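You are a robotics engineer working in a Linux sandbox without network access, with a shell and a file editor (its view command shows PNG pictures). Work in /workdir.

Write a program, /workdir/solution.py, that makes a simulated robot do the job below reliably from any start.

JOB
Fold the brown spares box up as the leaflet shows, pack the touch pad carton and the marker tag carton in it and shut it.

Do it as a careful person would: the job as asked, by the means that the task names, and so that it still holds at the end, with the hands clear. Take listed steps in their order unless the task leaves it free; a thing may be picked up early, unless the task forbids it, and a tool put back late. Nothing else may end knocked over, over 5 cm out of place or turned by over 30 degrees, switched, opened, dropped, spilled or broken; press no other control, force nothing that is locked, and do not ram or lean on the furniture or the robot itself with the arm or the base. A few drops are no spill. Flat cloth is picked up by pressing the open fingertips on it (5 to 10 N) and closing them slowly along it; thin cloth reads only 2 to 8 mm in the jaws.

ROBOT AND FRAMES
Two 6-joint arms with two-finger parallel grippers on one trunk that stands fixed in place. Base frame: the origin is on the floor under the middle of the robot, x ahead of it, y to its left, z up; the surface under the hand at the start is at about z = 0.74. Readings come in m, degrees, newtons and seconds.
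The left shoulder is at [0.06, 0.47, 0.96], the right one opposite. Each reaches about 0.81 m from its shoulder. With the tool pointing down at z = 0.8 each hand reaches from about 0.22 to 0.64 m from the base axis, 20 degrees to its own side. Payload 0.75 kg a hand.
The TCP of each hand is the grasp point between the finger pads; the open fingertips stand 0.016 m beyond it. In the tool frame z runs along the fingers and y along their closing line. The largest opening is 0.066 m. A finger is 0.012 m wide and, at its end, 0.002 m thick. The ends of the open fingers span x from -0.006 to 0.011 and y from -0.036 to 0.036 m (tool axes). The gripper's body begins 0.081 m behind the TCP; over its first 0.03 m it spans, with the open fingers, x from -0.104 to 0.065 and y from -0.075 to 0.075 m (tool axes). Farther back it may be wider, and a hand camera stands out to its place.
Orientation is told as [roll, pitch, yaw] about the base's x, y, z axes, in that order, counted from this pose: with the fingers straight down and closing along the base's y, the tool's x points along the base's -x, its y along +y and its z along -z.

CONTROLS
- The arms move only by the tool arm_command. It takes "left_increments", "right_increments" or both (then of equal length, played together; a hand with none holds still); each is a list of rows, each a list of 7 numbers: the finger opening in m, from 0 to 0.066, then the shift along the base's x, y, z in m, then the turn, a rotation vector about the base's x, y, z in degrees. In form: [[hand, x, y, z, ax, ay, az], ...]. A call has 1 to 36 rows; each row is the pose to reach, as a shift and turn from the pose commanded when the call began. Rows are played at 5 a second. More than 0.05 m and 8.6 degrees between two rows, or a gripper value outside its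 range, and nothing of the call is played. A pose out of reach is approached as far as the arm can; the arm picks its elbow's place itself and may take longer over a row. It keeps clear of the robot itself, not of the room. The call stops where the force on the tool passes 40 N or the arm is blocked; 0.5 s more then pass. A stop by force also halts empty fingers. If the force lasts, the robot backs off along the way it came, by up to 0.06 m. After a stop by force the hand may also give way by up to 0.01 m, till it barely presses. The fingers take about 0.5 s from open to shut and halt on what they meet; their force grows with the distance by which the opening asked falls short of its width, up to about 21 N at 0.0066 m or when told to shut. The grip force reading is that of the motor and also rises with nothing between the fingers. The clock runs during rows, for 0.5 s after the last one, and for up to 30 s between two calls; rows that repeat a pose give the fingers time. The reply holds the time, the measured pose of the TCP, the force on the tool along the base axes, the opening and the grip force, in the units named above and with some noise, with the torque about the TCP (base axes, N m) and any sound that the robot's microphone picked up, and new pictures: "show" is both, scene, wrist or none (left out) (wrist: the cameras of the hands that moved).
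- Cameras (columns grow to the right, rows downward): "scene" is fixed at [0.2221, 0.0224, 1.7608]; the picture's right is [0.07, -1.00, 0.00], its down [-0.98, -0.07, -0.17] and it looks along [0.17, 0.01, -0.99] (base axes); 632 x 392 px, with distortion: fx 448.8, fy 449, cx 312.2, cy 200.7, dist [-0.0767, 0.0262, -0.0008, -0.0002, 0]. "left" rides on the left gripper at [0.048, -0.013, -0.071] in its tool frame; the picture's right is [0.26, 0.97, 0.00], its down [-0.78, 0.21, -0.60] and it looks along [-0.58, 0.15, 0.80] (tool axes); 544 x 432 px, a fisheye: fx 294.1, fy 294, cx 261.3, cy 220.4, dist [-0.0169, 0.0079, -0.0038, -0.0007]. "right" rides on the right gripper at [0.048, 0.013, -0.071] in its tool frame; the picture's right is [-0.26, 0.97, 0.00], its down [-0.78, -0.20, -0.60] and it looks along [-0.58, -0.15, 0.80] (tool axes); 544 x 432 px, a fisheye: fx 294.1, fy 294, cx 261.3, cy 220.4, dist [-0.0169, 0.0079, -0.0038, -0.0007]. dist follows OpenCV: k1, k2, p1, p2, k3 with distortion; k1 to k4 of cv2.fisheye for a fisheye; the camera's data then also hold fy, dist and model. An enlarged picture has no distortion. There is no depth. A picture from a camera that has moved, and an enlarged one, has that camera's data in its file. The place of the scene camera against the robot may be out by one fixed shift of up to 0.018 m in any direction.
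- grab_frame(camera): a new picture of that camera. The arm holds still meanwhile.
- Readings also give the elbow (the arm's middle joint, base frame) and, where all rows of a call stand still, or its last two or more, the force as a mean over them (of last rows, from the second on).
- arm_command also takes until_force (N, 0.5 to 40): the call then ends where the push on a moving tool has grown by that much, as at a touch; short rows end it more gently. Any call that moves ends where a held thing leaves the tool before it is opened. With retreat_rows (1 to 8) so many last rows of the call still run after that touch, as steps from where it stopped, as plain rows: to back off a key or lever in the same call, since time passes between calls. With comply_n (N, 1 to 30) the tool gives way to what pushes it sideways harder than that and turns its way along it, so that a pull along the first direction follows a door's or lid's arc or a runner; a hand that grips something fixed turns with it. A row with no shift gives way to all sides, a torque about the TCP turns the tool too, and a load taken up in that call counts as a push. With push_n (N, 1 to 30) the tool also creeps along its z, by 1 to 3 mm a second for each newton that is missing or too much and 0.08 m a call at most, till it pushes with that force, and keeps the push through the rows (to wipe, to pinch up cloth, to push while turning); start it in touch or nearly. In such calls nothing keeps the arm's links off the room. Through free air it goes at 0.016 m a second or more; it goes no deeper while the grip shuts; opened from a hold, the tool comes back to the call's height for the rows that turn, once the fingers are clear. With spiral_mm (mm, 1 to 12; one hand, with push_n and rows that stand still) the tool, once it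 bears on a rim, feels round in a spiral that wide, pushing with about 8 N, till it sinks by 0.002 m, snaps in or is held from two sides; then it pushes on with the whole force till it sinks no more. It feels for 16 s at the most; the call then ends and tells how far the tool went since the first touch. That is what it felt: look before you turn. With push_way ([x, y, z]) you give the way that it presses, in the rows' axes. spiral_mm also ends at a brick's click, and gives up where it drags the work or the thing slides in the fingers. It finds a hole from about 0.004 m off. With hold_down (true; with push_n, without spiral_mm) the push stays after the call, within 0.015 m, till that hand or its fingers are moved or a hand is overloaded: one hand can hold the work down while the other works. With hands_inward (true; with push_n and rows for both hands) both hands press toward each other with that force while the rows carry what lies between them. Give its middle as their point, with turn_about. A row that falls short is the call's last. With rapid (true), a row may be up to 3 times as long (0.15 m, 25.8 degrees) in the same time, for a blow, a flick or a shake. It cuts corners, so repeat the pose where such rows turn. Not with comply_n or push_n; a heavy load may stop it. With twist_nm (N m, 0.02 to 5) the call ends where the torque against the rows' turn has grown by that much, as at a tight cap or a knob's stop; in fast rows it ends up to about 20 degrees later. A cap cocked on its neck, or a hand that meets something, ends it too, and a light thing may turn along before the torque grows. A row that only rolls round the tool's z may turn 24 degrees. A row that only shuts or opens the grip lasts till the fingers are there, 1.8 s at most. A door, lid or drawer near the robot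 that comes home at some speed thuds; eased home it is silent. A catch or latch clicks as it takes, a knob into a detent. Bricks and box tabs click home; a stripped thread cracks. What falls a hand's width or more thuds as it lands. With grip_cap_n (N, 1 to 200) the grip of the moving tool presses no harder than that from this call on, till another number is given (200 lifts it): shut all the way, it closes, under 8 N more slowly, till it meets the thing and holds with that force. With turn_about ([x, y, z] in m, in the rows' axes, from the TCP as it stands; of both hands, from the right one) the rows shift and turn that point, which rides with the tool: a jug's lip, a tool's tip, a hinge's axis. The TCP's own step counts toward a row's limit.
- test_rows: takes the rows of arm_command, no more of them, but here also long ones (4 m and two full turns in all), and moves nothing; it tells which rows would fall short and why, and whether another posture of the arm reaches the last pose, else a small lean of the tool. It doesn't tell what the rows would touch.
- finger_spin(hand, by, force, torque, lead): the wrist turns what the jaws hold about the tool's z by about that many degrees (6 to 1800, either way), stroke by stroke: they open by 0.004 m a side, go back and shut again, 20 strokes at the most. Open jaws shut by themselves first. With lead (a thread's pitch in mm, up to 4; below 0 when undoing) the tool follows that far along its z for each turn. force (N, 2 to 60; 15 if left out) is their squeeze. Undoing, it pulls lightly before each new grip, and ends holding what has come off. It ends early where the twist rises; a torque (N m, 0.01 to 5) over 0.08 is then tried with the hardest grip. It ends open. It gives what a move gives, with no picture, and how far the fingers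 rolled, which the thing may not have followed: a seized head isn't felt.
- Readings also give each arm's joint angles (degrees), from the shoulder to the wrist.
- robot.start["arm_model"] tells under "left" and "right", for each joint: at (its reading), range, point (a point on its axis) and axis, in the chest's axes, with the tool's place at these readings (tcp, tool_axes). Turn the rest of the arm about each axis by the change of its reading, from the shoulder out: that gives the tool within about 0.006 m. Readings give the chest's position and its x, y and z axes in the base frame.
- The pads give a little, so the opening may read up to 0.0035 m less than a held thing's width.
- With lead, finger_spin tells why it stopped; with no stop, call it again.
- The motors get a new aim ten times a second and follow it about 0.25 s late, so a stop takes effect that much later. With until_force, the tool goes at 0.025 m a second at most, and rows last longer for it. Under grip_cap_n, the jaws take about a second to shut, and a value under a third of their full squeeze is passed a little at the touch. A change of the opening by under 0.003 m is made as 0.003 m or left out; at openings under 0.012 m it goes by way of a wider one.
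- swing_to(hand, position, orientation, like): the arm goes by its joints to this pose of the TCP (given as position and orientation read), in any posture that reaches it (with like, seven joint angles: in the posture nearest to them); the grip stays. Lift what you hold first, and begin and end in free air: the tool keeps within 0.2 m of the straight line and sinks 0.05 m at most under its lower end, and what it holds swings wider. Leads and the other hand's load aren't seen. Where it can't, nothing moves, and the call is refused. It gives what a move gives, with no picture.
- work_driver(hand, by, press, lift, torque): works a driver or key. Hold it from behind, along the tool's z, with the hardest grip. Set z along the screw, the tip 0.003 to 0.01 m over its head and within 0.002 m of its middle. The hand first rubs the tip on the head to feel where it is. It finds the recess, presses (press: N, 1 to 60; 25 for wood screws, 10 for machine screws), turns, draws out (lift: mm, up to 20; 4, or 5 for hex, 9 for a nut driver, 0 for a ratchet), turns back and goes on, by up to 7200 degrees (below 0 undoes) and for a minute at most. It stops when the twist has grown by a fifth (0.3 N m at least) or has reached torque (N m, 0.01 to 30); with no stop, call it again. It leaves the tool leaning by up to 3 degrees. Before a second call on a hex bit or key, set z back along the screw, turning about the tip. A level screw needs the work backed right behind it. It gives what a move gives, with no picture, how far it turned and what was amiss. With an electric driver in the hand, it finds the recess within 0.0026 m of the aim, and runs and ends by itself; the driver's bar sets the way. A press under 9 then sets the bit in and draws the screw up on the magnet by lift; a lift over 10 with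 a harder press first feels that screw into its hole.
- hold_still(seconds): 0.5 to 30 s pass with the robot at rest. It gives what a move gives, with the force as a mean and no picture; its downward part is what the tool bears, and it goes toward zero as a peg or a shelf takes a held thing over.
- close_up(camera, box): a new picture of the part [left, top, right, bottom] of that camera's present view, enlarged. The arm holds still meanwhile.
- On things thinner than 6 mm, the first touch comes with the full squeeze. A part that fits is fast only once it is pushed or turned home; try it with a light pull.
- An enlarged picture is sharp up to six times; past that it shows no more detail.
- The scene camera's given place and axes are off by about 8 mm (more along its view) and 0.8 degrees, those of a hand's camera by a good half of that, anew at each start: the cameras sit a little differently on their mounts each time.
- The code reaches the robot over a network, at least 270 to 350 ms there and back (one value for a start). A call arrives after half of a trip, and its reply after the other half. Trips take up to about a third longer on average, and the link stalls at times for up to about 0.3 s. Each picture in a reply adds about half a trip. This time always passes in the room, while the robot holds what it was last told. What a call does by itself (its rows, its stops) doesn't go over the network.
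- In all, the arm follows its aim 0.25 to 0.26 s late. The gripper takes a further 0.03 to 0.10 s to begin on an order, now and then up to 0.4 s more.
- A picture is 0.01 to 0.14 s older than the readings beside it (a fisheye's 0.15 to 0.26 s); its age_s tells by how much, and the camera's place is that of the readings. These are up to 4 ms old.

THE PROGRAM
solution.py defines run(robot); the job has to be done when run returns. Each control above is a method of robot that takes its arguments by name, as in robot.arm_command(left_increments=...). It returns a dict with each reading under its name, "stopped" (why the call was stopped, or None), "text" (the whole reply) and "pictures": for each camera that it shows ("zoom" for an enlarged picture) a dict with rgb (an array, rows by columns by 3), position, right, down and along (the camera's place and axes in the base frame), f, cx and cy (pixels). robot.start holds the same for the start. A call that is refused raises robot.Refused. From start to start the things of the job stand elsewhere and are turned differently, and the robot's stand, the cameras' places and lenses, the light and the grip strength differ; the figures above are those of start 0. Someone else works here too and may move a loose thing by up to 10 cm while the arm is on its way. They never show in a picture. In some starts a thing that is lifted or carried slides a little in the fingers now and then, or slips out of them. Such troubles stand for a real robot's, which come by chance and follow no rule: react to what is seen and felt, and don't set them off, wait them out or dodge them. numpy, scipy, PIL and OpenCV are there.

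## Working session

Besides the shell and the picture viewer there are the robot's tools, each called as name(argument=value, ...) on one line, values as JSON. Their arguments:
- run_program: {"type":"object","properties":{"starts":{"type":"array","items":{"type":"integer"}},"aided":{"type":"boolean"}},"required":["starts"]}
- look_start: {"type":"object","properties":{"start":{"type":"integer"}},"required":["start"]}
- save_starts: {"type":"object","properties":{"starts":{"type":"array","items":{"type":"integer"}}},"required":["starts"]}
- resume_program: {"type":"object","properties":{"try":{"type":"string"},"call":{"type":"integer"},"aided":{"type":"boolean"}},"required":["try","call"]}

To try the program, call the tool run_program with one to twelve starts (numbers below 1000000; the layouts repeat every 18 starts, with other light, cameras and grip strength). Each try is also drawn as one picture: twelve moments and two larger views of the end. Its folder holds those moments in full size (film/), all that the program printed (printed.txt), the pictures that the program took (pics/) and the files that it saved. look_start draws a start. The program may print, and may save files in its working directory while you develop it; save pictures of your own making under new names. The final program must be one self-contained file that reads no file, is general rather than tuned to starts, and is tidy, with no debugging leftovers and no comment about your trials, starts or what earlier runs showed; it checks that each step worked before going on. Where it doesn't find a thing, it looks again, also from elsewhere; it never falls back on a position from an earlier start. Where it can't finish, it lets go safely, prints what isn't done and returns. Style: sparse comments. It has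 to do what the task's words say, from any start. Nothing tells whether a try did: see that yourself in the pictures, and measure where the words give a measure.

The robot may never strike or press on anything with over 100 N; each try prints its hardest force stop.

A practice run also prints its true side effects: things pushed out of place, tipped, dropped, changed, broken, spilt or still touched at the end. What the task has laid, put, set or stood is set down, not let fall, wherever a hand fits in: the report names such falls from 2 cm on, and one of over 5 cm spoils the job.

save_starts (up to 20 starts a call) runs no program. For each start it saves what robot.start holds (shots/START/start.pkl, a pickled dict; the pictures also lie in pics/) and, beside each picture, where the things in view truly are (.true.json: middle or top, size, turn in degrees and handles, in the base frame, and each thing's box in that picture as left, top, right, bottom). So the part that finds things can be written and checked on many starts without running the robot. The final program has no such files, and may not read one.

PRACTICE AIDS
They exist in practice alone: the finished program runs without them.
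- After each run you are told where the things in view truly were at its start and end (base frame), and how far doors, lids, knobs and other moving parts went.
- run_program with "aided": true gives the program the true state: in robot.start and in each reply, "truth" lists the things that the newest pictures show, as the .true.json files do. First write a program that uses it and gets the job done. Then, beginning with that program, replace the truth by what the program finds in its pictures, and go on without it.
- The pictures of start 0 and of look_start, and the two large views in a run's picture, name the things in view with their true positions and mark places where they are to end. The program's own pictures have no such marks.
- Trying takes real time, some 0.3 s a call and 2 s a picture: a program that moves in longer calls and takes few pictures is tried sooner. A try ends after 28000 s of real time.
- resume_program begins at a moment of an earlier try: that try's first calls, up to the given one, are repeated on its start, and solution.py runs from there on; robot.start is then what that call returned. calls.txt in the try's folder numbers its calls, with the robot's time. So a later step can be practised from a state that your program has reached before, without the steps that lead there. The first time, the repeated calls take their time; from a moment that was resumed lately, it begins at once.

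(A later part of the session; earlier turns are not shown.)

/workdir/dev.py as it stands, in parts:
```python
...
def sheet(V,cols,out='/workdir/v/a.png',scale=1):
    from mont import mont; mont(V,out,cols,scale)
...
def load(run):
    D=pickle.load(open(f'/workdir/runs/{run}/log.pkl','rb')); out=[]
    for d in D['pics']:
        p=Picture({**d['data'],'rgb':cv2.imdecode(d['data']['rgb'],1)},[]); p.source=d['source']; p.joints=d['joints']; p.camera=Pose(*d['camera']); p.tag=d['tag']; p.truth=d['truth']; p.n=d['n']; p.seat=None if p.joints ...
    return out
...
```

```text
truly, at the end (base frame, m): brown spares box middle [0.4, 0.032, 0.741], turned 2.0 degrees; brown spares box inside top [0.4, 0.033, 0.743], turned 2.0 degrees; brown spares box wall top middle [0.403, -0.057, 0.79], turned to 81.9 degrees (shut 90.0, open 0.0); brown spares box front wall middle [0.403, -0.06, 0.766], turned to 89.4 degrees (shut 90.0, open 0.0); brown spares box lid flap middle [0.403, -0.048, 0.77], turned to 87.1 degrees (shut 90.0, open 0.0); brown spares box inner wall middle [0.403, -0.053, 0.767], turned to 97.1 degrees (shut 90.0, open 0.0); tennis ball middle [0.47, -0.424, 0.777], turned -85.0 degrees; brown spares box lid middle [0.4, 0.039, 0.79], turned to 92.4 degrees (shut 90.0, open 0.0); brown spares box left lid wing middle [0.319, 0.033, 0.771], turned to 91.5 degrees (shut 90.0, open 0.0); brown spares box left side middle [0.314, 0.029, 0.766], turned to 89.3 degrees (shut 90.0, open 0.0); small black dish middle [0.47, -0.424, 0.75], turned -85.0 degrees; brown spares box right lid wing middle [0.482, 0.038, 0.771], turned to 91.6 degrees (shut 90.0, open 0.0); brown spares box right side middle [0.487, 0.034, 0.766], turned to 89.2 degrees (shut 90.0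, open 0.0); brown spares box back wall middle [0.398, 0.124, 0.766], turned to 87.4 degrees (shut 90.0, open 0.0)
truly, parts that move: brown spares box left side turns from 90 (shut) to 0 (open) degrees: 0 at the start, 0 to 152.4 on the way, 89.3 at the end; brown spares box left back ear turns from 90 (shut) to 0 (open) degrees: 0 at the start, -50.6 to 156.9 on the way, 89.4 at the end; brown spares box inner wall turns from 90 (shut) to 0 (open) degrees: 0 at the start, 0 to 110.5 on the way, 97.1 at the end; brown spares box left front ear turns from 90 (shut) to 0 (open) degrees: -0 at the start, -50.7 to 153.3 on the way, 89.6 at the end; brown spares box wall top turns from 90 (shut) to 0 (open) degrees: -0 at the start, -0 to 97.7 on the way, 81.9 at the end; brown spares box back wall turns from 90 (shut) to 0 (open) degrees: -0 at the start, -2.2 to 90.6 on the way, 87.4 at the end; brown spares box front wall turns from 90 (shut) to 0 (open) degrees: -0 at the start, -0 to 90.6 on the way, 89.4 at the end; brown spares box left lid wing turns from 90 (shut) to 0 (open) degrees: 0 at the start, 0 to 153.5 on the way, 91.5 at the end
  #107 ['heard: click, click']
The box is folded, packed and shut.
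tries
2221111100111121
== fold_side+1 #33 [396.9  29.7  -1.1] Fs=20 FF=2 FB=3 ERR Fs-7
== close_lid #182 [399.9  30.    1.6] bw=87 lid=91 Nw=93 Fw=83 fl=96 ERR fl+9 Fw-9

start 115: the program ran to its end; ended at 229 s after 62 calls; force stops 0; side effects: flat box flap is still touched; picture: runs/073_start115/film.png
truly, at the start (base frame, m): brown spares box middle [0.479, 0.037, 0.741], turned -5.0 degrees; touch pad carton middle [0.389, -0.313, 0.749], turned -165.0 degrees; brown spares box inside top [0.48, 0.039, 0.743], turned -5.0 degrees; marker tag carton middle [0.63, -0.271, 0.749], turned 64.0 degrees; brown spares box left side middle [0.369, 0.048, 0.741], turned to 0.0 degrees (shut 90.0, open 0.0); brown spares box left back ear middle [0.381, 0.163, 0.741], turned to 0.0 degrees (shut 90.0, open 0.0); brown spares box left front ear middle [0.358, -0.069, 0.741], turned to -0.0 degrees (shut 90.0, open 0.0); brown spares box back wall middle [0.491, 0.153, 0.741], turned to -0.0 degrees (shut 90.0, open 0.0); brown spares box front wall middle [0.468, -0.078, 0.741], turned to -0.0 degrees (shut 90.0, open 0.0); brown spares box left lid wing middle [0.401, 0.276, 0.741], turned to 0.0 degrees (shut 90.0, open 0.0); brown spares box wall top middle [0.466, -0.105, 0.741], turned to -0.0 degrees (shut 90.0, open 0.0); brown spares box inner wall middle [0.463, -0.132, 0.741], turned to 0.0 degrees (shut 90.0, open 0.0); brown spares box lid middle [0.501, 0.263, 0.741], turned to 0.0 degrees (shut 90.0, open 0.0); brown spares box right side middle [0.59, 0.027, 0.741], turned to 0.0 degrees (shut 90.0, open 0.0); tennis ball middle [0.569, -0.391, 0.777], turned -105.0 degrees; brown spares box right back ear middle [0.6,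 0.142, 0.741], turned to 0.0 degrees (shut 90.0, open 0.0)
truly, at the end (base frame, m): brown spares box middle [0.483, 0.576, 0.75], turned 82.0 degrees; touch pad carton middle [0.389, -0.313, 0.749], turned -165.0 degrees; brown spares box inside top [0.482, 0.577, 0.752], turned 82.0 degrees; marker tag carton middle [0.63, -0.271, 0.749], turned 64.0 degrees; brown spares box left lid wing middle [0.253, 0.507, 0.809], turned to 0.2 degrees (shut 90.0, open 0.0); brown spares box lid middle [0.27, 0.607, 0.808], turned to -14.2 degrees (shut 90.0, open 0.0); brown spares box left back ear middle [0.355, 0.485, 0.769], turned to 0.2 degrees (shut 90.0, open 0.0); brown spares box back wall middle [0.372, 0.592, 0.77], turned to 26.8 degrees (shut 90.0, open 0.0); brown spares box right lid wing middle [0.281, 0.707, 0.809], turned to 0.2 degrees (shut 90.0, open 0.0); brown spares box right back ear middle [0.385, 0.686, 0.783], turned to -13.1 degrees (shut 90.0, open 0.0); brown spares box left side middle [0.469, 0.469, 0.76], turned to 22.8 degrees (shut 90.0, open 0.0); brown spares box right side middle [0.497, 0.664, 0.774], turned to 85.6 degrees (shut 90.0, open 0.0); tennis ball middle [0.569, -0.391, 0.777], turned -105.0 degrees; brown spares box left front ear middle [0.585, 0.453, 0.751], turned to 1.3 degrees (shut 90.0, open 0.0); small black dish middle [0.569, -0.391, 0.75], turned -105.0 degrees; brown spares box front wall middle [0.597, 0.56, 0.742], turned to 2.4 degrees (shut 90.0, open 0.0)
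truly, parts that move: brown spares box left side turns from 90 (shut) to 0 (open) degrees: 0 at the start, 0 to 59.1 on the way, 22.8 at the end; brown spares box left back ear turns from 90 (shut) to 0 (open) degrees: 0 at the start, 0 to 0.2 on the way, 0.2 at the end; brown spares box left front ear turns from 90 (shut) to 0 (open) degrees: -0 at the start, -0 to 1.3 on the way, 1.3 at the end; brown spares box back wall turns from 90 (shut) to 0 (open) degrees: -0 at the start, -1.8 to 27 on the way, 26.8 at the end; brown spares box front wall turns from 90 (shut) to 0 (open) degrees: -0 at the start, -8.1 to 2.4 on the way, 2.4 at the end; brown spares box left lid wing turns from 90 (shut) to 0 (open) degrees: 0 at the start, 0 to 0.2 on the way, 0.2 at the end; brown spares box wall top turns from 90 (shut) to 0 (open) degrees: -0 at the start, -2.5 to 1.4 on the way, 1.4 at the end; brown spares box inner wall turns from 90 (shut) to 0 (open) degrees: 0 at the start, -1.6 to 0 on the way, -1 at the end
  #50 TEXT the left upper arm leant on something, up to 21 N
  fit 0.01
  #52 TEXT the left upper arm leant on something, up to 7 N
  fit 0.00
  fit 0.00
Stopping, since the box does not look as it should. Not done: folding the near side, folding the far back ear, folding the far front ear, folding the near back ear, folding the near front ear, locking the front wall, folding the back wall, folding the far wing, folding the near wing, folding the flap, packing the cartons, shutting the lid.
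tries
120
== fold_side+1 #29 [386.   37.    1.5] Fs=21 FB=2 ERR Fs-5
== fold_side+1 #40 [383.3  36.2   2.8] Fs=88 FF=-13 FB=-13

start 116: the program ran to its end; ended at 774 s after 183 calls; force stops 0; side effects: none; picture: runs/073_start116/film.png
truly, at the start (base frame, m): brown spares box middle [0.314, 0.04, 0.741], turned 1.0 degrees; touch pad carton middle [0.368, -0.255, 0.749], turned -76.0 degrees; brown spares box inside top [0.314, 0.041, 0.743], turned 1.0 degrees; marker tag carton middle [0.571, -0.255, 0.749], turned 141.0 degrees; tennis ball middle [0.37, -0.425, 0.777], turned -100.0 degrees; brown spares box right side middle [0.424, 0.041, 0.741], turned to 0.0 degrees (shut 90.0, open 0.0); brown spares box back wall middle [0.312, 0.155, 0.741], turned to -0.0 degrees (shut 90.0, open 0.0); brown spares box front wall middle [0.315, -0.076, 0.741], turned to -0.0 degrees (shut 90.0, open 0.0); small black dish middle [0.37, -0.425, 0.75], turned -100.0 degrees; brown spares box right back ear middle [0.422, 0.156, 0.741], turned to 0.0 degrees (shut 90.0, open 0.0); brown spares box right front ear middle [0.426, -0.076, 0.741], turned to -0.0 degrees (shut 90.0, open 0.0); brown spares box left side middle [0.203, 0.038, 0.741], turned to 0.0 degrees (shut 90.0, open 0.0); brown spares box wall top middle [0.315, -0.104, 0.741], turned to -0.0 degrees (shut 90.0, open 0.0); brown spares box inner wall middle [0.316, -0.131, 0.741], turned to 0.0 degrees (shut 90.0, open 0.0); brown spares box left back ear middle [0.202, 0.153, 0.741], turned to 0.0 degrees (shut 90.0, open 0.0); brown spares box left front ear middle [0.205, -0.079, 0.741], turned to -0.0 degrees (shut 90.0, open 0.0)
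truly, at the end (base frame, m): brown spares box middle [0.402, 0.024, 0.741], turned 2.0 degrees; brown spares box wall top middle [0.405, -0.064, 0.79], turned to 82.4 degrees (shut 90.0, open 0.0); brown spares box front wall middle [0.405, -0.067, 0.766], turned to 89.4 degrees (shut 90.0, open 0.0); brown spares box lid flap middle [0.404, -0.056, 0.771], turned to 87.1 degrees (shut 90.0, open 0.0); brown spares box inner wall middle [0.405, -0.06, 0.767], turned to 96.7 degrees (shut 90.0, open 0.0); tennis ball middle [0.37, -0.425, 0.777], turned -100.0 degrees; small black dish middle [0.37, -0.425, 0.75], turned -100.0 degrees; brown spares box lid middle [0.401, 0.031, 0.79], turned to 92.4 degrees (shut 90.0, open 0.0); brown spares box left lid wing middle [0.32, 0.025, 0.771], turned to 90.7 degrees (shut 90.0, open 0.0); brown spares box left side middle [0.315, 0.021, 0.766], turned to 89.4 degrees (shut 90.0, open 0.0); brown spares box right lid wing middle [0.483, 0.031, 0.771], turned to 91.2 degrees (shut 90.0, open 0.0); brown spares box right side middle [0.488, 0.027, 0.766], turned to 89.2 degrees (shut 90.0, open 0.0); brown spares box back wall middle [0.398, 0.117, 0.766], turned to 87.4 degrees (shut 90.0, open 0.0)
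truly, parts that move: brown spares box right side turns from 90 (shut) to 0 (open) degrees: 0 at the start, 0 to 146.1 on the way, 89.2 at the end; brown spares box back wall turns from 90 (shut) to 0 (open) degrees: -0 at the start, -2.3 to 90.6 on the way, 87.4 at the end; brown spares box front wall turns from 90 (shut) to 0 (open) degrees: -0 at the start, -0 to 90.5 on the way, 89.4 at the end; brown spares box right back ear turns from 90 (shut) to 0 (open) degrees: 0 at the start, -27.4 to 159.8 on the way, 89.5 at the end; brown spares box right front ear turns from 90 (shut) to 0 (open) degrees: -0 at the start, -27.5 to 156.9 on the way, 89.6 at the end; brown spares box left side turns from 90 (shut) to 0 (open) degrees: 0 at the start, 0 to 153.3 on the way, 89.4 at the end; brown spares box wall top turns from 90 (shut) to 0 (open) degrees: -0 at the start, -0 to 97.6 on the way, 82.4 at the end; brown spares box inner wall turns from 90 (shut) to 0 (open) degrees: 0 at the start, 0 to 106.7 on the way, 96.7 at the end
  #104 STOP stopped in row 6 (right hand): the held thing left the tool; the commanded pose is now the
  #107 ['heard: click, click']
The box is folded, packed and shut.
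tries
2221111100111121
== fold_side+1 #33 [386.5  33.9   0.4] Fs=18 FB=2 ERR Fs-9
== fold_ear-1-1 #97 [393.4  29.6   2.2] NF=84 ERR NF-4
== close_lid #183 [402.3  21.8   1.9] bw=88 lid=99 Nw=96 Fw=78 fl=101 ERR Nw+5 Fw-13 fl+14

start 117: the program ran to its end; ended at 761 s after 177 calls; force stops 0; side effects: none; picture: runs/073_start117/film.png
truly, at the start (base frame, m): brown spares box middle [0.418, -0.004, 0.741], turned 13.0 degrees; touch pad carton middle [0.392, -0.257, 0.749], turned -103.0 degrees; brown spares box inside top [0.418, -0.002, 0.743], turned 13.0 degrees; marker tag carton middle [0.531, -0.261, 0.749], turned 109.0 degrees; tennis ball middle [0.458, -0.449, 0.777], turned -122.0 degrees; small black dish middle [0.458, -0.449, 0.75], turned -122.0 degrees; brown spares box inner wall middle [0.455, -0.17, 0.741], turned to 0.0 degrees (shut 90.0, open 0.0); brown spares box left side middle [0.31, -0.028, 0.741], turned to 0.0 degrees (shut 90.0, open 0.0); brown spares box wall top middle [0.45, -0.143, 0.741], turned to -0.0 degrees (shut 90.0, open 0.0); brown spares box left back ear middle [0.285, 0.084, 0.741], turned to 0.0 degrees (shut 90.0, open 0.0); brown spares box front wall middle [0.443, -0.117, 0.741], turned to -0.0 degrees (shut 90.0, open 0.0); brown spares box left front ear middle [0.336, -0.143, 0.741], turned to -0.0 degrees (shut 90.0, open 0.0); brown spares box back wall middle [0.392, 0.109, 0.741], turned to -0.0 degrees (shut 90.0, open 0.0); brown spares box right front ear middle [0.552, -0.094, 0.741], turned to -0.0 degrees (shut 90.0, open 0.0); brown spares box left lid wing middle [0.269, 0.198, 0.741], turned to 0.0 degrees (shut 90.0, open 0.0); brown spares box lid middle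 [0.368, 0.217, 0.741], turned to 0.0 degrees (shut 90.0, open 0.0)
truly, at the end (base frame, m): brown spares box middle [0.404, 0.033, 0.741], turned 0.0 degrees; brown spares box wall top middle [0.404, -0.055, 0.79], turned to 84.9 degrees (shut 90.0, open 0.0); brown spares box front wall middle [0.404, -0.059, 0.766], turned to 89.5 degrees (shut 90.0, open 0.0); brown spares box lid flap middle [0.404, -0.048, 0.771], turned to 86.5 degrees (shut 90.0, open 0.0); brown spares box inner wall middle [0.404, -0.052, 0.766], turned to 95.5 degrees (shut 90.0, open 0.0); brown spares box lid middle [0.404, 0.04, 0.79], turned to 91.8 degrees (shut 90.0, open 0.0); brown spares box left lid wing middle [0.322, 0.037, 0.771], turned to 90.1 degrees (shut 90.0, open 0.0); brown spares box left side middle [0.317, 0.033, 0.766], turned to 89.1 degrees (shut 90.0, open 0.0); tennis ball middle [0.458, -0.449, 0.777], turned -122.0 degrees; small black dish middle [0.458, -0.449, 0.75], turned -122.0 degrees; brown spares box right lid wing middle [0.486, 0.037, 0.771], turned to 90.3 degrees (shut 90.0, open 0.0); brown spares box right side middle [0.491, 0.033, 0.766], turned to 89.1 degrees (shut 90.0, open 0.0); brown spares box back wall middle [0.404, 0.126, 0.766], turned to 87.9 degrees (shut 90.0, open 0.0)
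truly, parts that move: brown spares box inner wall turns from 90 (shut) to 0 (open) degrees: 0 at the start, 0 to 109.6 on the way, 95.5 at the end; brown spares box left side turns from 90 (shut) to 0 (open) degrees: 0 at the start, 0 to 148.5 on the way, 89.1 at the end; brown spares box wall top turns from 90 (shut) to 0 (open) degrees: -0 at the start, -0 to 97.9 on the way, 84.9 at the end; brown spares box left back ear turns from 90 (shut) to 0 (open) degrees: 0 at the start, -35.1 to 163.3 on the way, 93.8 at the end; brown spares box front wall turns from 90 (shut) to 0 (open) degrees: -0 at the start, -0 to 90.6 on the way, 89.5 at the end; brown spares box left front ear turns from 90 (shut) to 0 (open) degrees: -0 at the start, -35.2 to 157.1 on the way, 89.9 at the end; brown spares box back wall turns from 90 (shut) to 0 (open) degrees: -0 at the start, -2.4 to 90.7 on the way, 87.9 at the end; brown spares box right front ear turns from 90 (shut) to 0 (open) degrees: -0 at the start, -30.2 to 156.4 on the way, 89.6 at the end
  #103 ['heard: click, click']
The box is folded, packed and shut.
tries
1221111100111121
== fold_side+1 #29 [400.8  44.   -0.3] Fs=20 FF=2 FB=3 ERR Fs-7
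== close_lid #177 [401.1  36.6   0.2] bw=88 lid=95 Nw=93 Fw=87 fl=105 ERR fl+18

start 131: the program ran to its end; ended at 771 s after 180 calls; force stops 0; side effects: none; picture: runs/073_start131/film.png
truly, at the start (base frame, m): brown spares box middle [0.474, -0.013, 0.741], turned 14.0 degrees; touch pad carton middle [0.345, -0.232, 0.749], turned -115.0 degrees; brown spares box inside top [0.473, -0.012, 0.743], turned 14.0 degrees; marker tag carton middle [0.57, -0.271, 0.749], turned -100.0 degrees; tennis ball middle [0.348, -0.36, 0.777], turned -57.0 degrees; small black dish middle [0.348, -0.36, 0.75], turned -57.0 degrees; brown spares box left back ear middle [0.339, 0.072, 0.741], turned to 0.0 degrees (shut 90.0, open 0.0); brown spares box left lid wing middle [0.321, 0.185, 0.741], turned to 0.0 degrees (shut 90.0, open 0.0); brown spares box left front ear middle [0.394, -0.154, 0.741], turned to -0.0 degrees (shut 90.0, open 0.0); brown spares box left side middle [0.366, -0.04, 0.741], turned to 0.0 degrees (shut 90.0, open 0.0); brown spares box back wall middle [0.446, 0.099, 0.741], turned to -0.0 degrees (shut 90.0, open 0.0); brown spares box inner wall middle [0.514, -0.179, 0.741], turned to 0.0 degrees (shut 90.0, open 0.0); brown spares box lid middle [0.42, 0.206, 0.741], turned to 0.0 degrees (shut 90.0, open 0.0); brown spares box wall top middle [0.508, -0.152, 0.741], turned to -0.0 degrees (shut 90.0, open 0.0); brown spares box front wall middle [0.501, -0.126, 0.741], turned to -0.0 degrees (shut 90.0, open 0.0); brown spares box lid flap middle [0.394, 0.309, 0.741], turned to 0.0 degrees (shut 90.0, open 0.0)
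truly, at the end (base frame, m): brown spares box middle [0.396, 0.03, 0.741], turned 0.0 degrees; brown spares box inside top [0.396, 0.032, 0.743], turned 0.0 degrees; tennis ball middle [0.348, -0.36, 0.777], turned -57.0 degrees; brown spares box wall top middle [0.397, -0.058, 0.79], turned to 82.7 degrees (shut 90.0, open 0.0); brown spares box front wall middle [0.397, -0.062, 0.766], turned to 89.4 degrees (shut 90.0, open 0.0); small black dish middle [0.348, -0.36, 0.75], turned -57.0 degrees; brown spares box lid flap middle [0.397, -0.05, 0.771], turned to 87.1 degrees (shut 90.0, open 0.0); brown spares box inner wall middle [0.397, -0.055, 0.767], turned to 96.5 degrees (shut 90.0, open 0.0); brown spares box lid middle [0.396, 0.037, 0.79], turned to 92.3 degrees (shut 90.0, open 0.0); brown spares box left lid wing middle [0.315, 0.033, 0.771], turned to 91.0 degrees (shut 90.0, open 0.0); brown spares box left side middle [0.31, 0.03, 0.766], turned to 89.6 degrees (shut 90.0, open 0.0); brown spares box right lid wing middle [0.478, 0.034, 0.771], turned to 91.4 degrees (shut 90.0, open 0.0); brown spares box right side middle [0.483, 0.031, 0.766], turned to 89.1 degrees (shut 90.0, open 0.0); brown spares box back wall middle [0.396, 0.123, 0.766], turned to 87.3 degrees (shut 90.0, open 0.0)
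truly, parts that move: brown spares box left back ear turns from 90 (shut) to 0 (open) degrees: 0 at the start, -35.2 to 158.8 on the way, 89.4 at the end; brown spares box left lid wing turns from 90 (shut) to 0 (open) degrees: 0 at the start, -0.3 to 152.9 on the way, 91 at the end; brown spares box left front ear turns from 90 (shut) to 0 (open) degrees: -0 at the start, -35.3 to 155 on the way, 89.6 at the end; brown spares box left side turns from 90 (shut) to 0 (open) degrees: 0 at the start, 0 to 148.5 on the way, 89.6 at the end; brown spares box back wall turns from 90 (shut) to 0 (open) degrees: -0 at the start, -2.3 to 90.6 on the way, 87.3 at the end; brown spares box inner wall turns from 90 (shut) to 0 (open) degrees: 0 at the start, 0 to 110.9 on the way, 96.5 at the end; brown spares box lid turns from 90 (shut) to 0 (open) degrees: 0 at the start, -3.2 to 92.3 on the way, 92.3 at the end; brown spares box wall top turns from 90 (shut) to 0 (open) degrees: -0 at the start, -0 to 97.7 on the way, 82.7 at the end
  #106 ['heard: click, click']
The box is folded, packed and shut.
tries
2221111100111121
== fold_side+1 #33 [395.9  30.4   0.3] Fs=20 FF=2 FB=3 ERR Fs-7
== close_lid #180 [399.2  24.8  -0.2] bw=88 lid=96 Nw=93 Fw=84 fl=93 ERR fl+6 Fw-7
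```

```bash
cd /workdir; sed -n '/#41 /,/#53 /p' runs/073_start115/trace.txt | cut -c1-220; echo; sed -n '/#41 /,/#72 /p' runs/073_start105/trace.txt | cut -c1-220
```

```text
#41 t167 fold_side-1 [383.1  36.4   2.7] L[-110.8   62.4   64.5] o57.7 F[ 2 -2  5] R[-105.6  -66.8   58.3] o66.1 F[1 2 3] 
#42 t170 fold_side-1 [383.3  36.2   2.6] L[-110.3   62.3    5.7] o57.7 F[-4 10 24] R[-106.2  -68.7    2.3] o65.8 F[-2 -4 26] 
#43 t172 fold_side-1 [383.3  36.2   2.6] R[-102.8  -68.8    2.4] o59.2 F[ -9 -11  24] 
#44 t177 fold_side-1 [383.7  36.2   2.7] R[-102.8  -68.8    5.9] o58.9 F[-7 -7 25] Ns=9
#45 t179 fold_side-1 [383.8  36.2   2.7] L[-107.9   62.3    5.4] o52.2 F[-7  9 22] 
#46 t182 fold_side-1 [384.6  36.4   2.8] R[ -72.3 -169.3  119.4] o65.8 F[ 8  8 -3] 
#47 t185 fold_side-1 [384.9  36.2   2.8] L[-106.5   62.3   11.7] o51.6 F[-6  5 24] Ns=25
#48 t189 fold_side-1 [385.2  36.2   2.9] L[-100.7   62.2   23. ] o44.4 F[-12   9  23] Ns=59
#49 t193 fold_side-1 [368.5  41.8   4.3] L[-96.8  59.7  97.3] o61.8 F[  7 -11  -7] tilt36 Ns=27 fw=-8 wt=-2 iw=-2 bw=-2
#50 t197 fold_side-1. [388.  457.7  82.9] L[-100.2   61.8  311.6] o65.3 F[  0 -15   5] R[-670.4   -7.1  248.5] o65.8 F[ 6 -8  1] tilt35 Ns=24 bw=25 lid=-60
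#52 t205 fold_side-1. [477.8 578.   82.3] L[-99.9 163.8 260.3] o65.8 F[ 1 -8  5] R[-1091.6    32.9   260.9] o65.8 F[ 1 -8  1] tilt4 Ns=23 Fs=86 bw=27 lid=-14
#53 t205 fold_side-1. [477.  578.1  82.4] tilt4 FF=-10 fw=2

== fold_side+1 #41 [382.7  43.7   3.6] Fs=88 FF=-17 FB=-17
-- state 4
#42 t173 fold_side-1 [383.7  43.6   3.6] L[-109.5   62.6   62.7] o58.0 F[ 2 -1  6] R[-106.6  -66.8   58.8] o65.9 F[1 2 4] 
#43 t177 fold_side-1 [383.6  43.6   3.6] L[-110.7   62.8    4.5] o57.6 F[-3  4  9] R[-105.5  -68.     1.3] o65.9 F[-1  2 24] 
#44 t180 fold_side-1 [379.9  35.2   3.2] L[-110.2   95.4  106.3] o65.5 F[ 0  0 -6] R[-113.5  -76.4   88. ] o65.9 F[-1  0 -7] 
#45 t185 fold_side-1. [380.   35.3   3.1] L[-51.  345.4 303.2] o65.5 F[ 2 -1 -3] R[ -88.9 -246.7  222.1] o65.9 F[8 5 1] 
#46 t187 fold_side-1. [380.   35.3   3.1] 
#47 t188 fold_side-1. [380.   35.3   3.1] 
== fold_side-1 #48 [379.6  35.4   3.2] 
-- state 5
#49 t194 move_home [379.9  35.3   3.1] L[  4.8 294.6  88.6] o0.0 F[ 1 -1  4] R[ -7.5 -24.8  88.8] o0.0 F[-7 -9  3] 
#50 t200 move_home [410.2  37.4   0.5] L[  7.1 293.   91.7] o0.0 F[ 0  0 -7] R[ -9.  -27.1  92.4] o0.0 F[ 1  0 -7] 
#51 t203 move_home. [410.1  37.3   0.5] L[-83.5 328.8 309.1] o65.9 F[ 1 -1 -5] R[ -88.7 -246.4  248. ] o65.9 F[9 6 0] 
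== move_home #52 [409.5  37.3   0.5] Ns=3
-- state 6
#53 t213 fold_side-1 [410.1  37.4   0.5] L[-110.1   62.3   63. ] o58.0 F[1 0 4] R[-105.8  -67.6   58.4] o65.9 F[0 1 4] 
#54 t216 fold_side-1 [410.2  37.2   0.5] L[-109.7   62.1    4.7] o57.2 F[-4  6 25] R[-105.8  -69.     2.2] o65.5 F[ 0 -1 23] 
#55 t218 fold_side-1 [410.3  37.    0.5] R[-106.9  -68.3    1.9] o62.3 F[ -9 -11  24] 
#56 t223 fold_side-1 [410.3  36.9   0.5] R[-104.2  -68.5    5.1] o56.9 F[ -9 -12  24] Ns=7
#57 t225 fold_side-1 [410.3  36.9   0.5] L[-107.5   62.3    4.6] o53.3 F[-7  5 20] 
#58 t228 fold_side-1 [411.4  37.3   0.7] R[ -73.1 -168.9  119.5] o65.9 F[ 8 10 -2] 
#59 t231 fold_side-1 [411.4  37.3   0.7] L[-106.3   62.7   11.7] o52.2 F[-7  7 21] Ns=24
#60 t235 fold_side-1 [412.3  37.1   1. ] L[-100.9   63.3   23.1] o44.6 F[-13  10  24] Ns=58
#61 t239 fold_side-1 [416.6  35.5   1.6] L[-118.2   65.6  101.7] o61.6 F[ 7 -9 -5] Ns=26
#62 t244 fold_side-1. [416.8  35.3   1.4] L[-70.8 333.2 309.5] o65.5 F[10 -2  2] R[ -84.8 -241.   247.8] o65.9 F[10  6  2] 
== fold_side-1 #63 [416.1  35.6   1.4] Ns=27
-- state 7
#64 t255 fold_side-1 [416.6  35.5   1.6] L[38.8 33.9 55.8] o0.0 F[ 3 -2  5] R[-121.7  -20.9   61.1] o40.0 F[1 3 4] 
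#65 t258 fold_side-1 [417.1  35.4   1.4] L[39.9 34.6  4.9] o0.0 F[-11  10  22] R[-111.1  -21.8    7.3] o40.3 F[ -8 -10   5] Ns=20
#66 t262 fold_side-1 [418.4  34.6   1.8] L[39.8 34.8  5.1] o0.0 F[ 8 -2 20] R[-75.4 -17.6  34.3] o40.7 F[-12  -9   0] Ns=79
#67 t265 fold_side-1 [418.3  34.6   1.8] R[-40.9 -18.2  24.8] o41.4 F[-15 -10  14] Ns=140 NF=-8 NB=-8
#68 t266 fold_side-1 [418.3  34.5   1.9] R[-39.6 -18.2  23.1] o41.4 F[-12  -6  14] Ns=144 NF=-20 NB=-20
#69 t267 fold_side-1 [418.4  34.6   1.9] R[-38.7 -18.3  22.2] o41.4 F[-10  -1  16] Ns=146 NF=-27 NB=-27
#70 t273 fold_side-1 [418.5  34.6   2. ] Ns=150 NF=-41 NB=-41
#71 t276 fold_side-1 [418.5  34.6   2. ] L[39.8 34.6  5.1] o0.0 F[ 1 -1 18] R[-79.2 -20.6 103. ] o40.0 F[ 0  0 -6] Ns=88 NF=-18 NB=-18
#72 t279 fold_side-1 [416.5  37.1   2. ] L[ 40.   33.7 109. ] o0.0 F[ 2 -1 -6] 
```

```bash
cd /workdir; rm -f v/a.png; cat > /tmp/f.py <<'E'
exec(open('/workdir/dev.py').read())
D=pickle.load(open('runs/073_start115/log.pkl','rb'))
V=[cv2.imdecode(d['data']['rgb'],1)[...,::-1] for d in D['pics'] if 49<=d['n']<=51]
print([(d['n'],d['source']) for d in D['pics'] if 49<=d['n']<=51])
V=[cv2.resize(np.ascontiguousarray(v),None,fx=480/v.shape[1],fy=480/v.shape[1]) for v in V]
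sheet(V,3)
E
python /tmp/f.py
```

```text
[(50, 'left'), (50, 'right'), (51, 'scene')]
```

View /workdir/v/a.png

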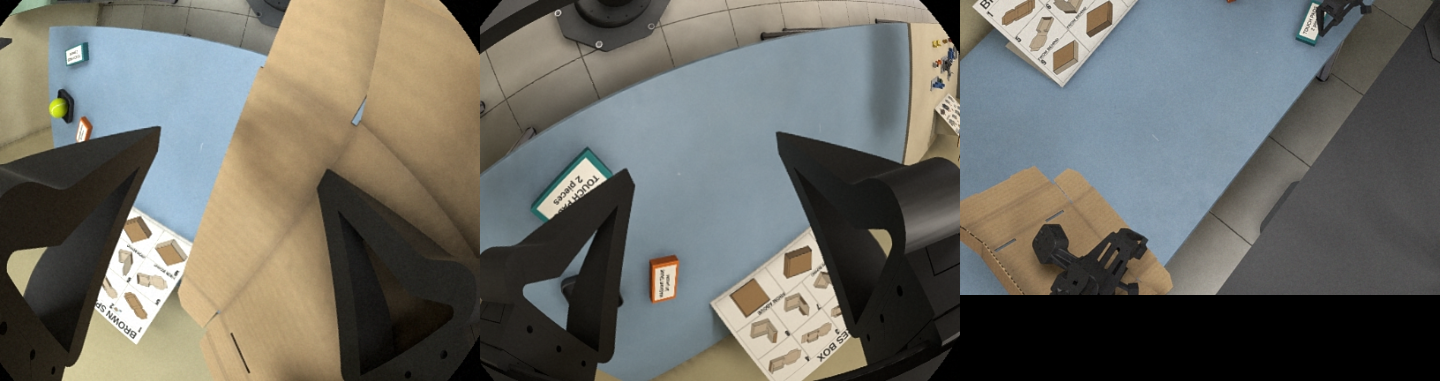

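```bash
cd /workdir && ls && wc -l src/*.py
```

```text
box0.py
cal0.pkl
cal0.py
cal1.py
cal39.pkl
cal9.pkl
coll.py
ctl1.py
dbg.py
design.py
dev.py
drop.py
dry.py
ed.py
lib0.py
m.py
mk.sh
mont.py
old
pics
runs
shots
solution.py
src
st1.py
st2.py
st3.py
st4.py
start0
t.py
t2.py
t3.py
t4.py
t5.py
t6.py
t7.py
t8.py
t9.py
t_geom.py
t_vis.py
topv2.py
true_pose.json
v
vis0.py
x.py
  138 src/a_geom.py
  230 src/b_arms.py
  119 src/c_model.py
  281 src/d_vis.py
  108 src/e_eyes.py
  646 src/f_job.py
   75 src/g_run.py
 1597 total
```

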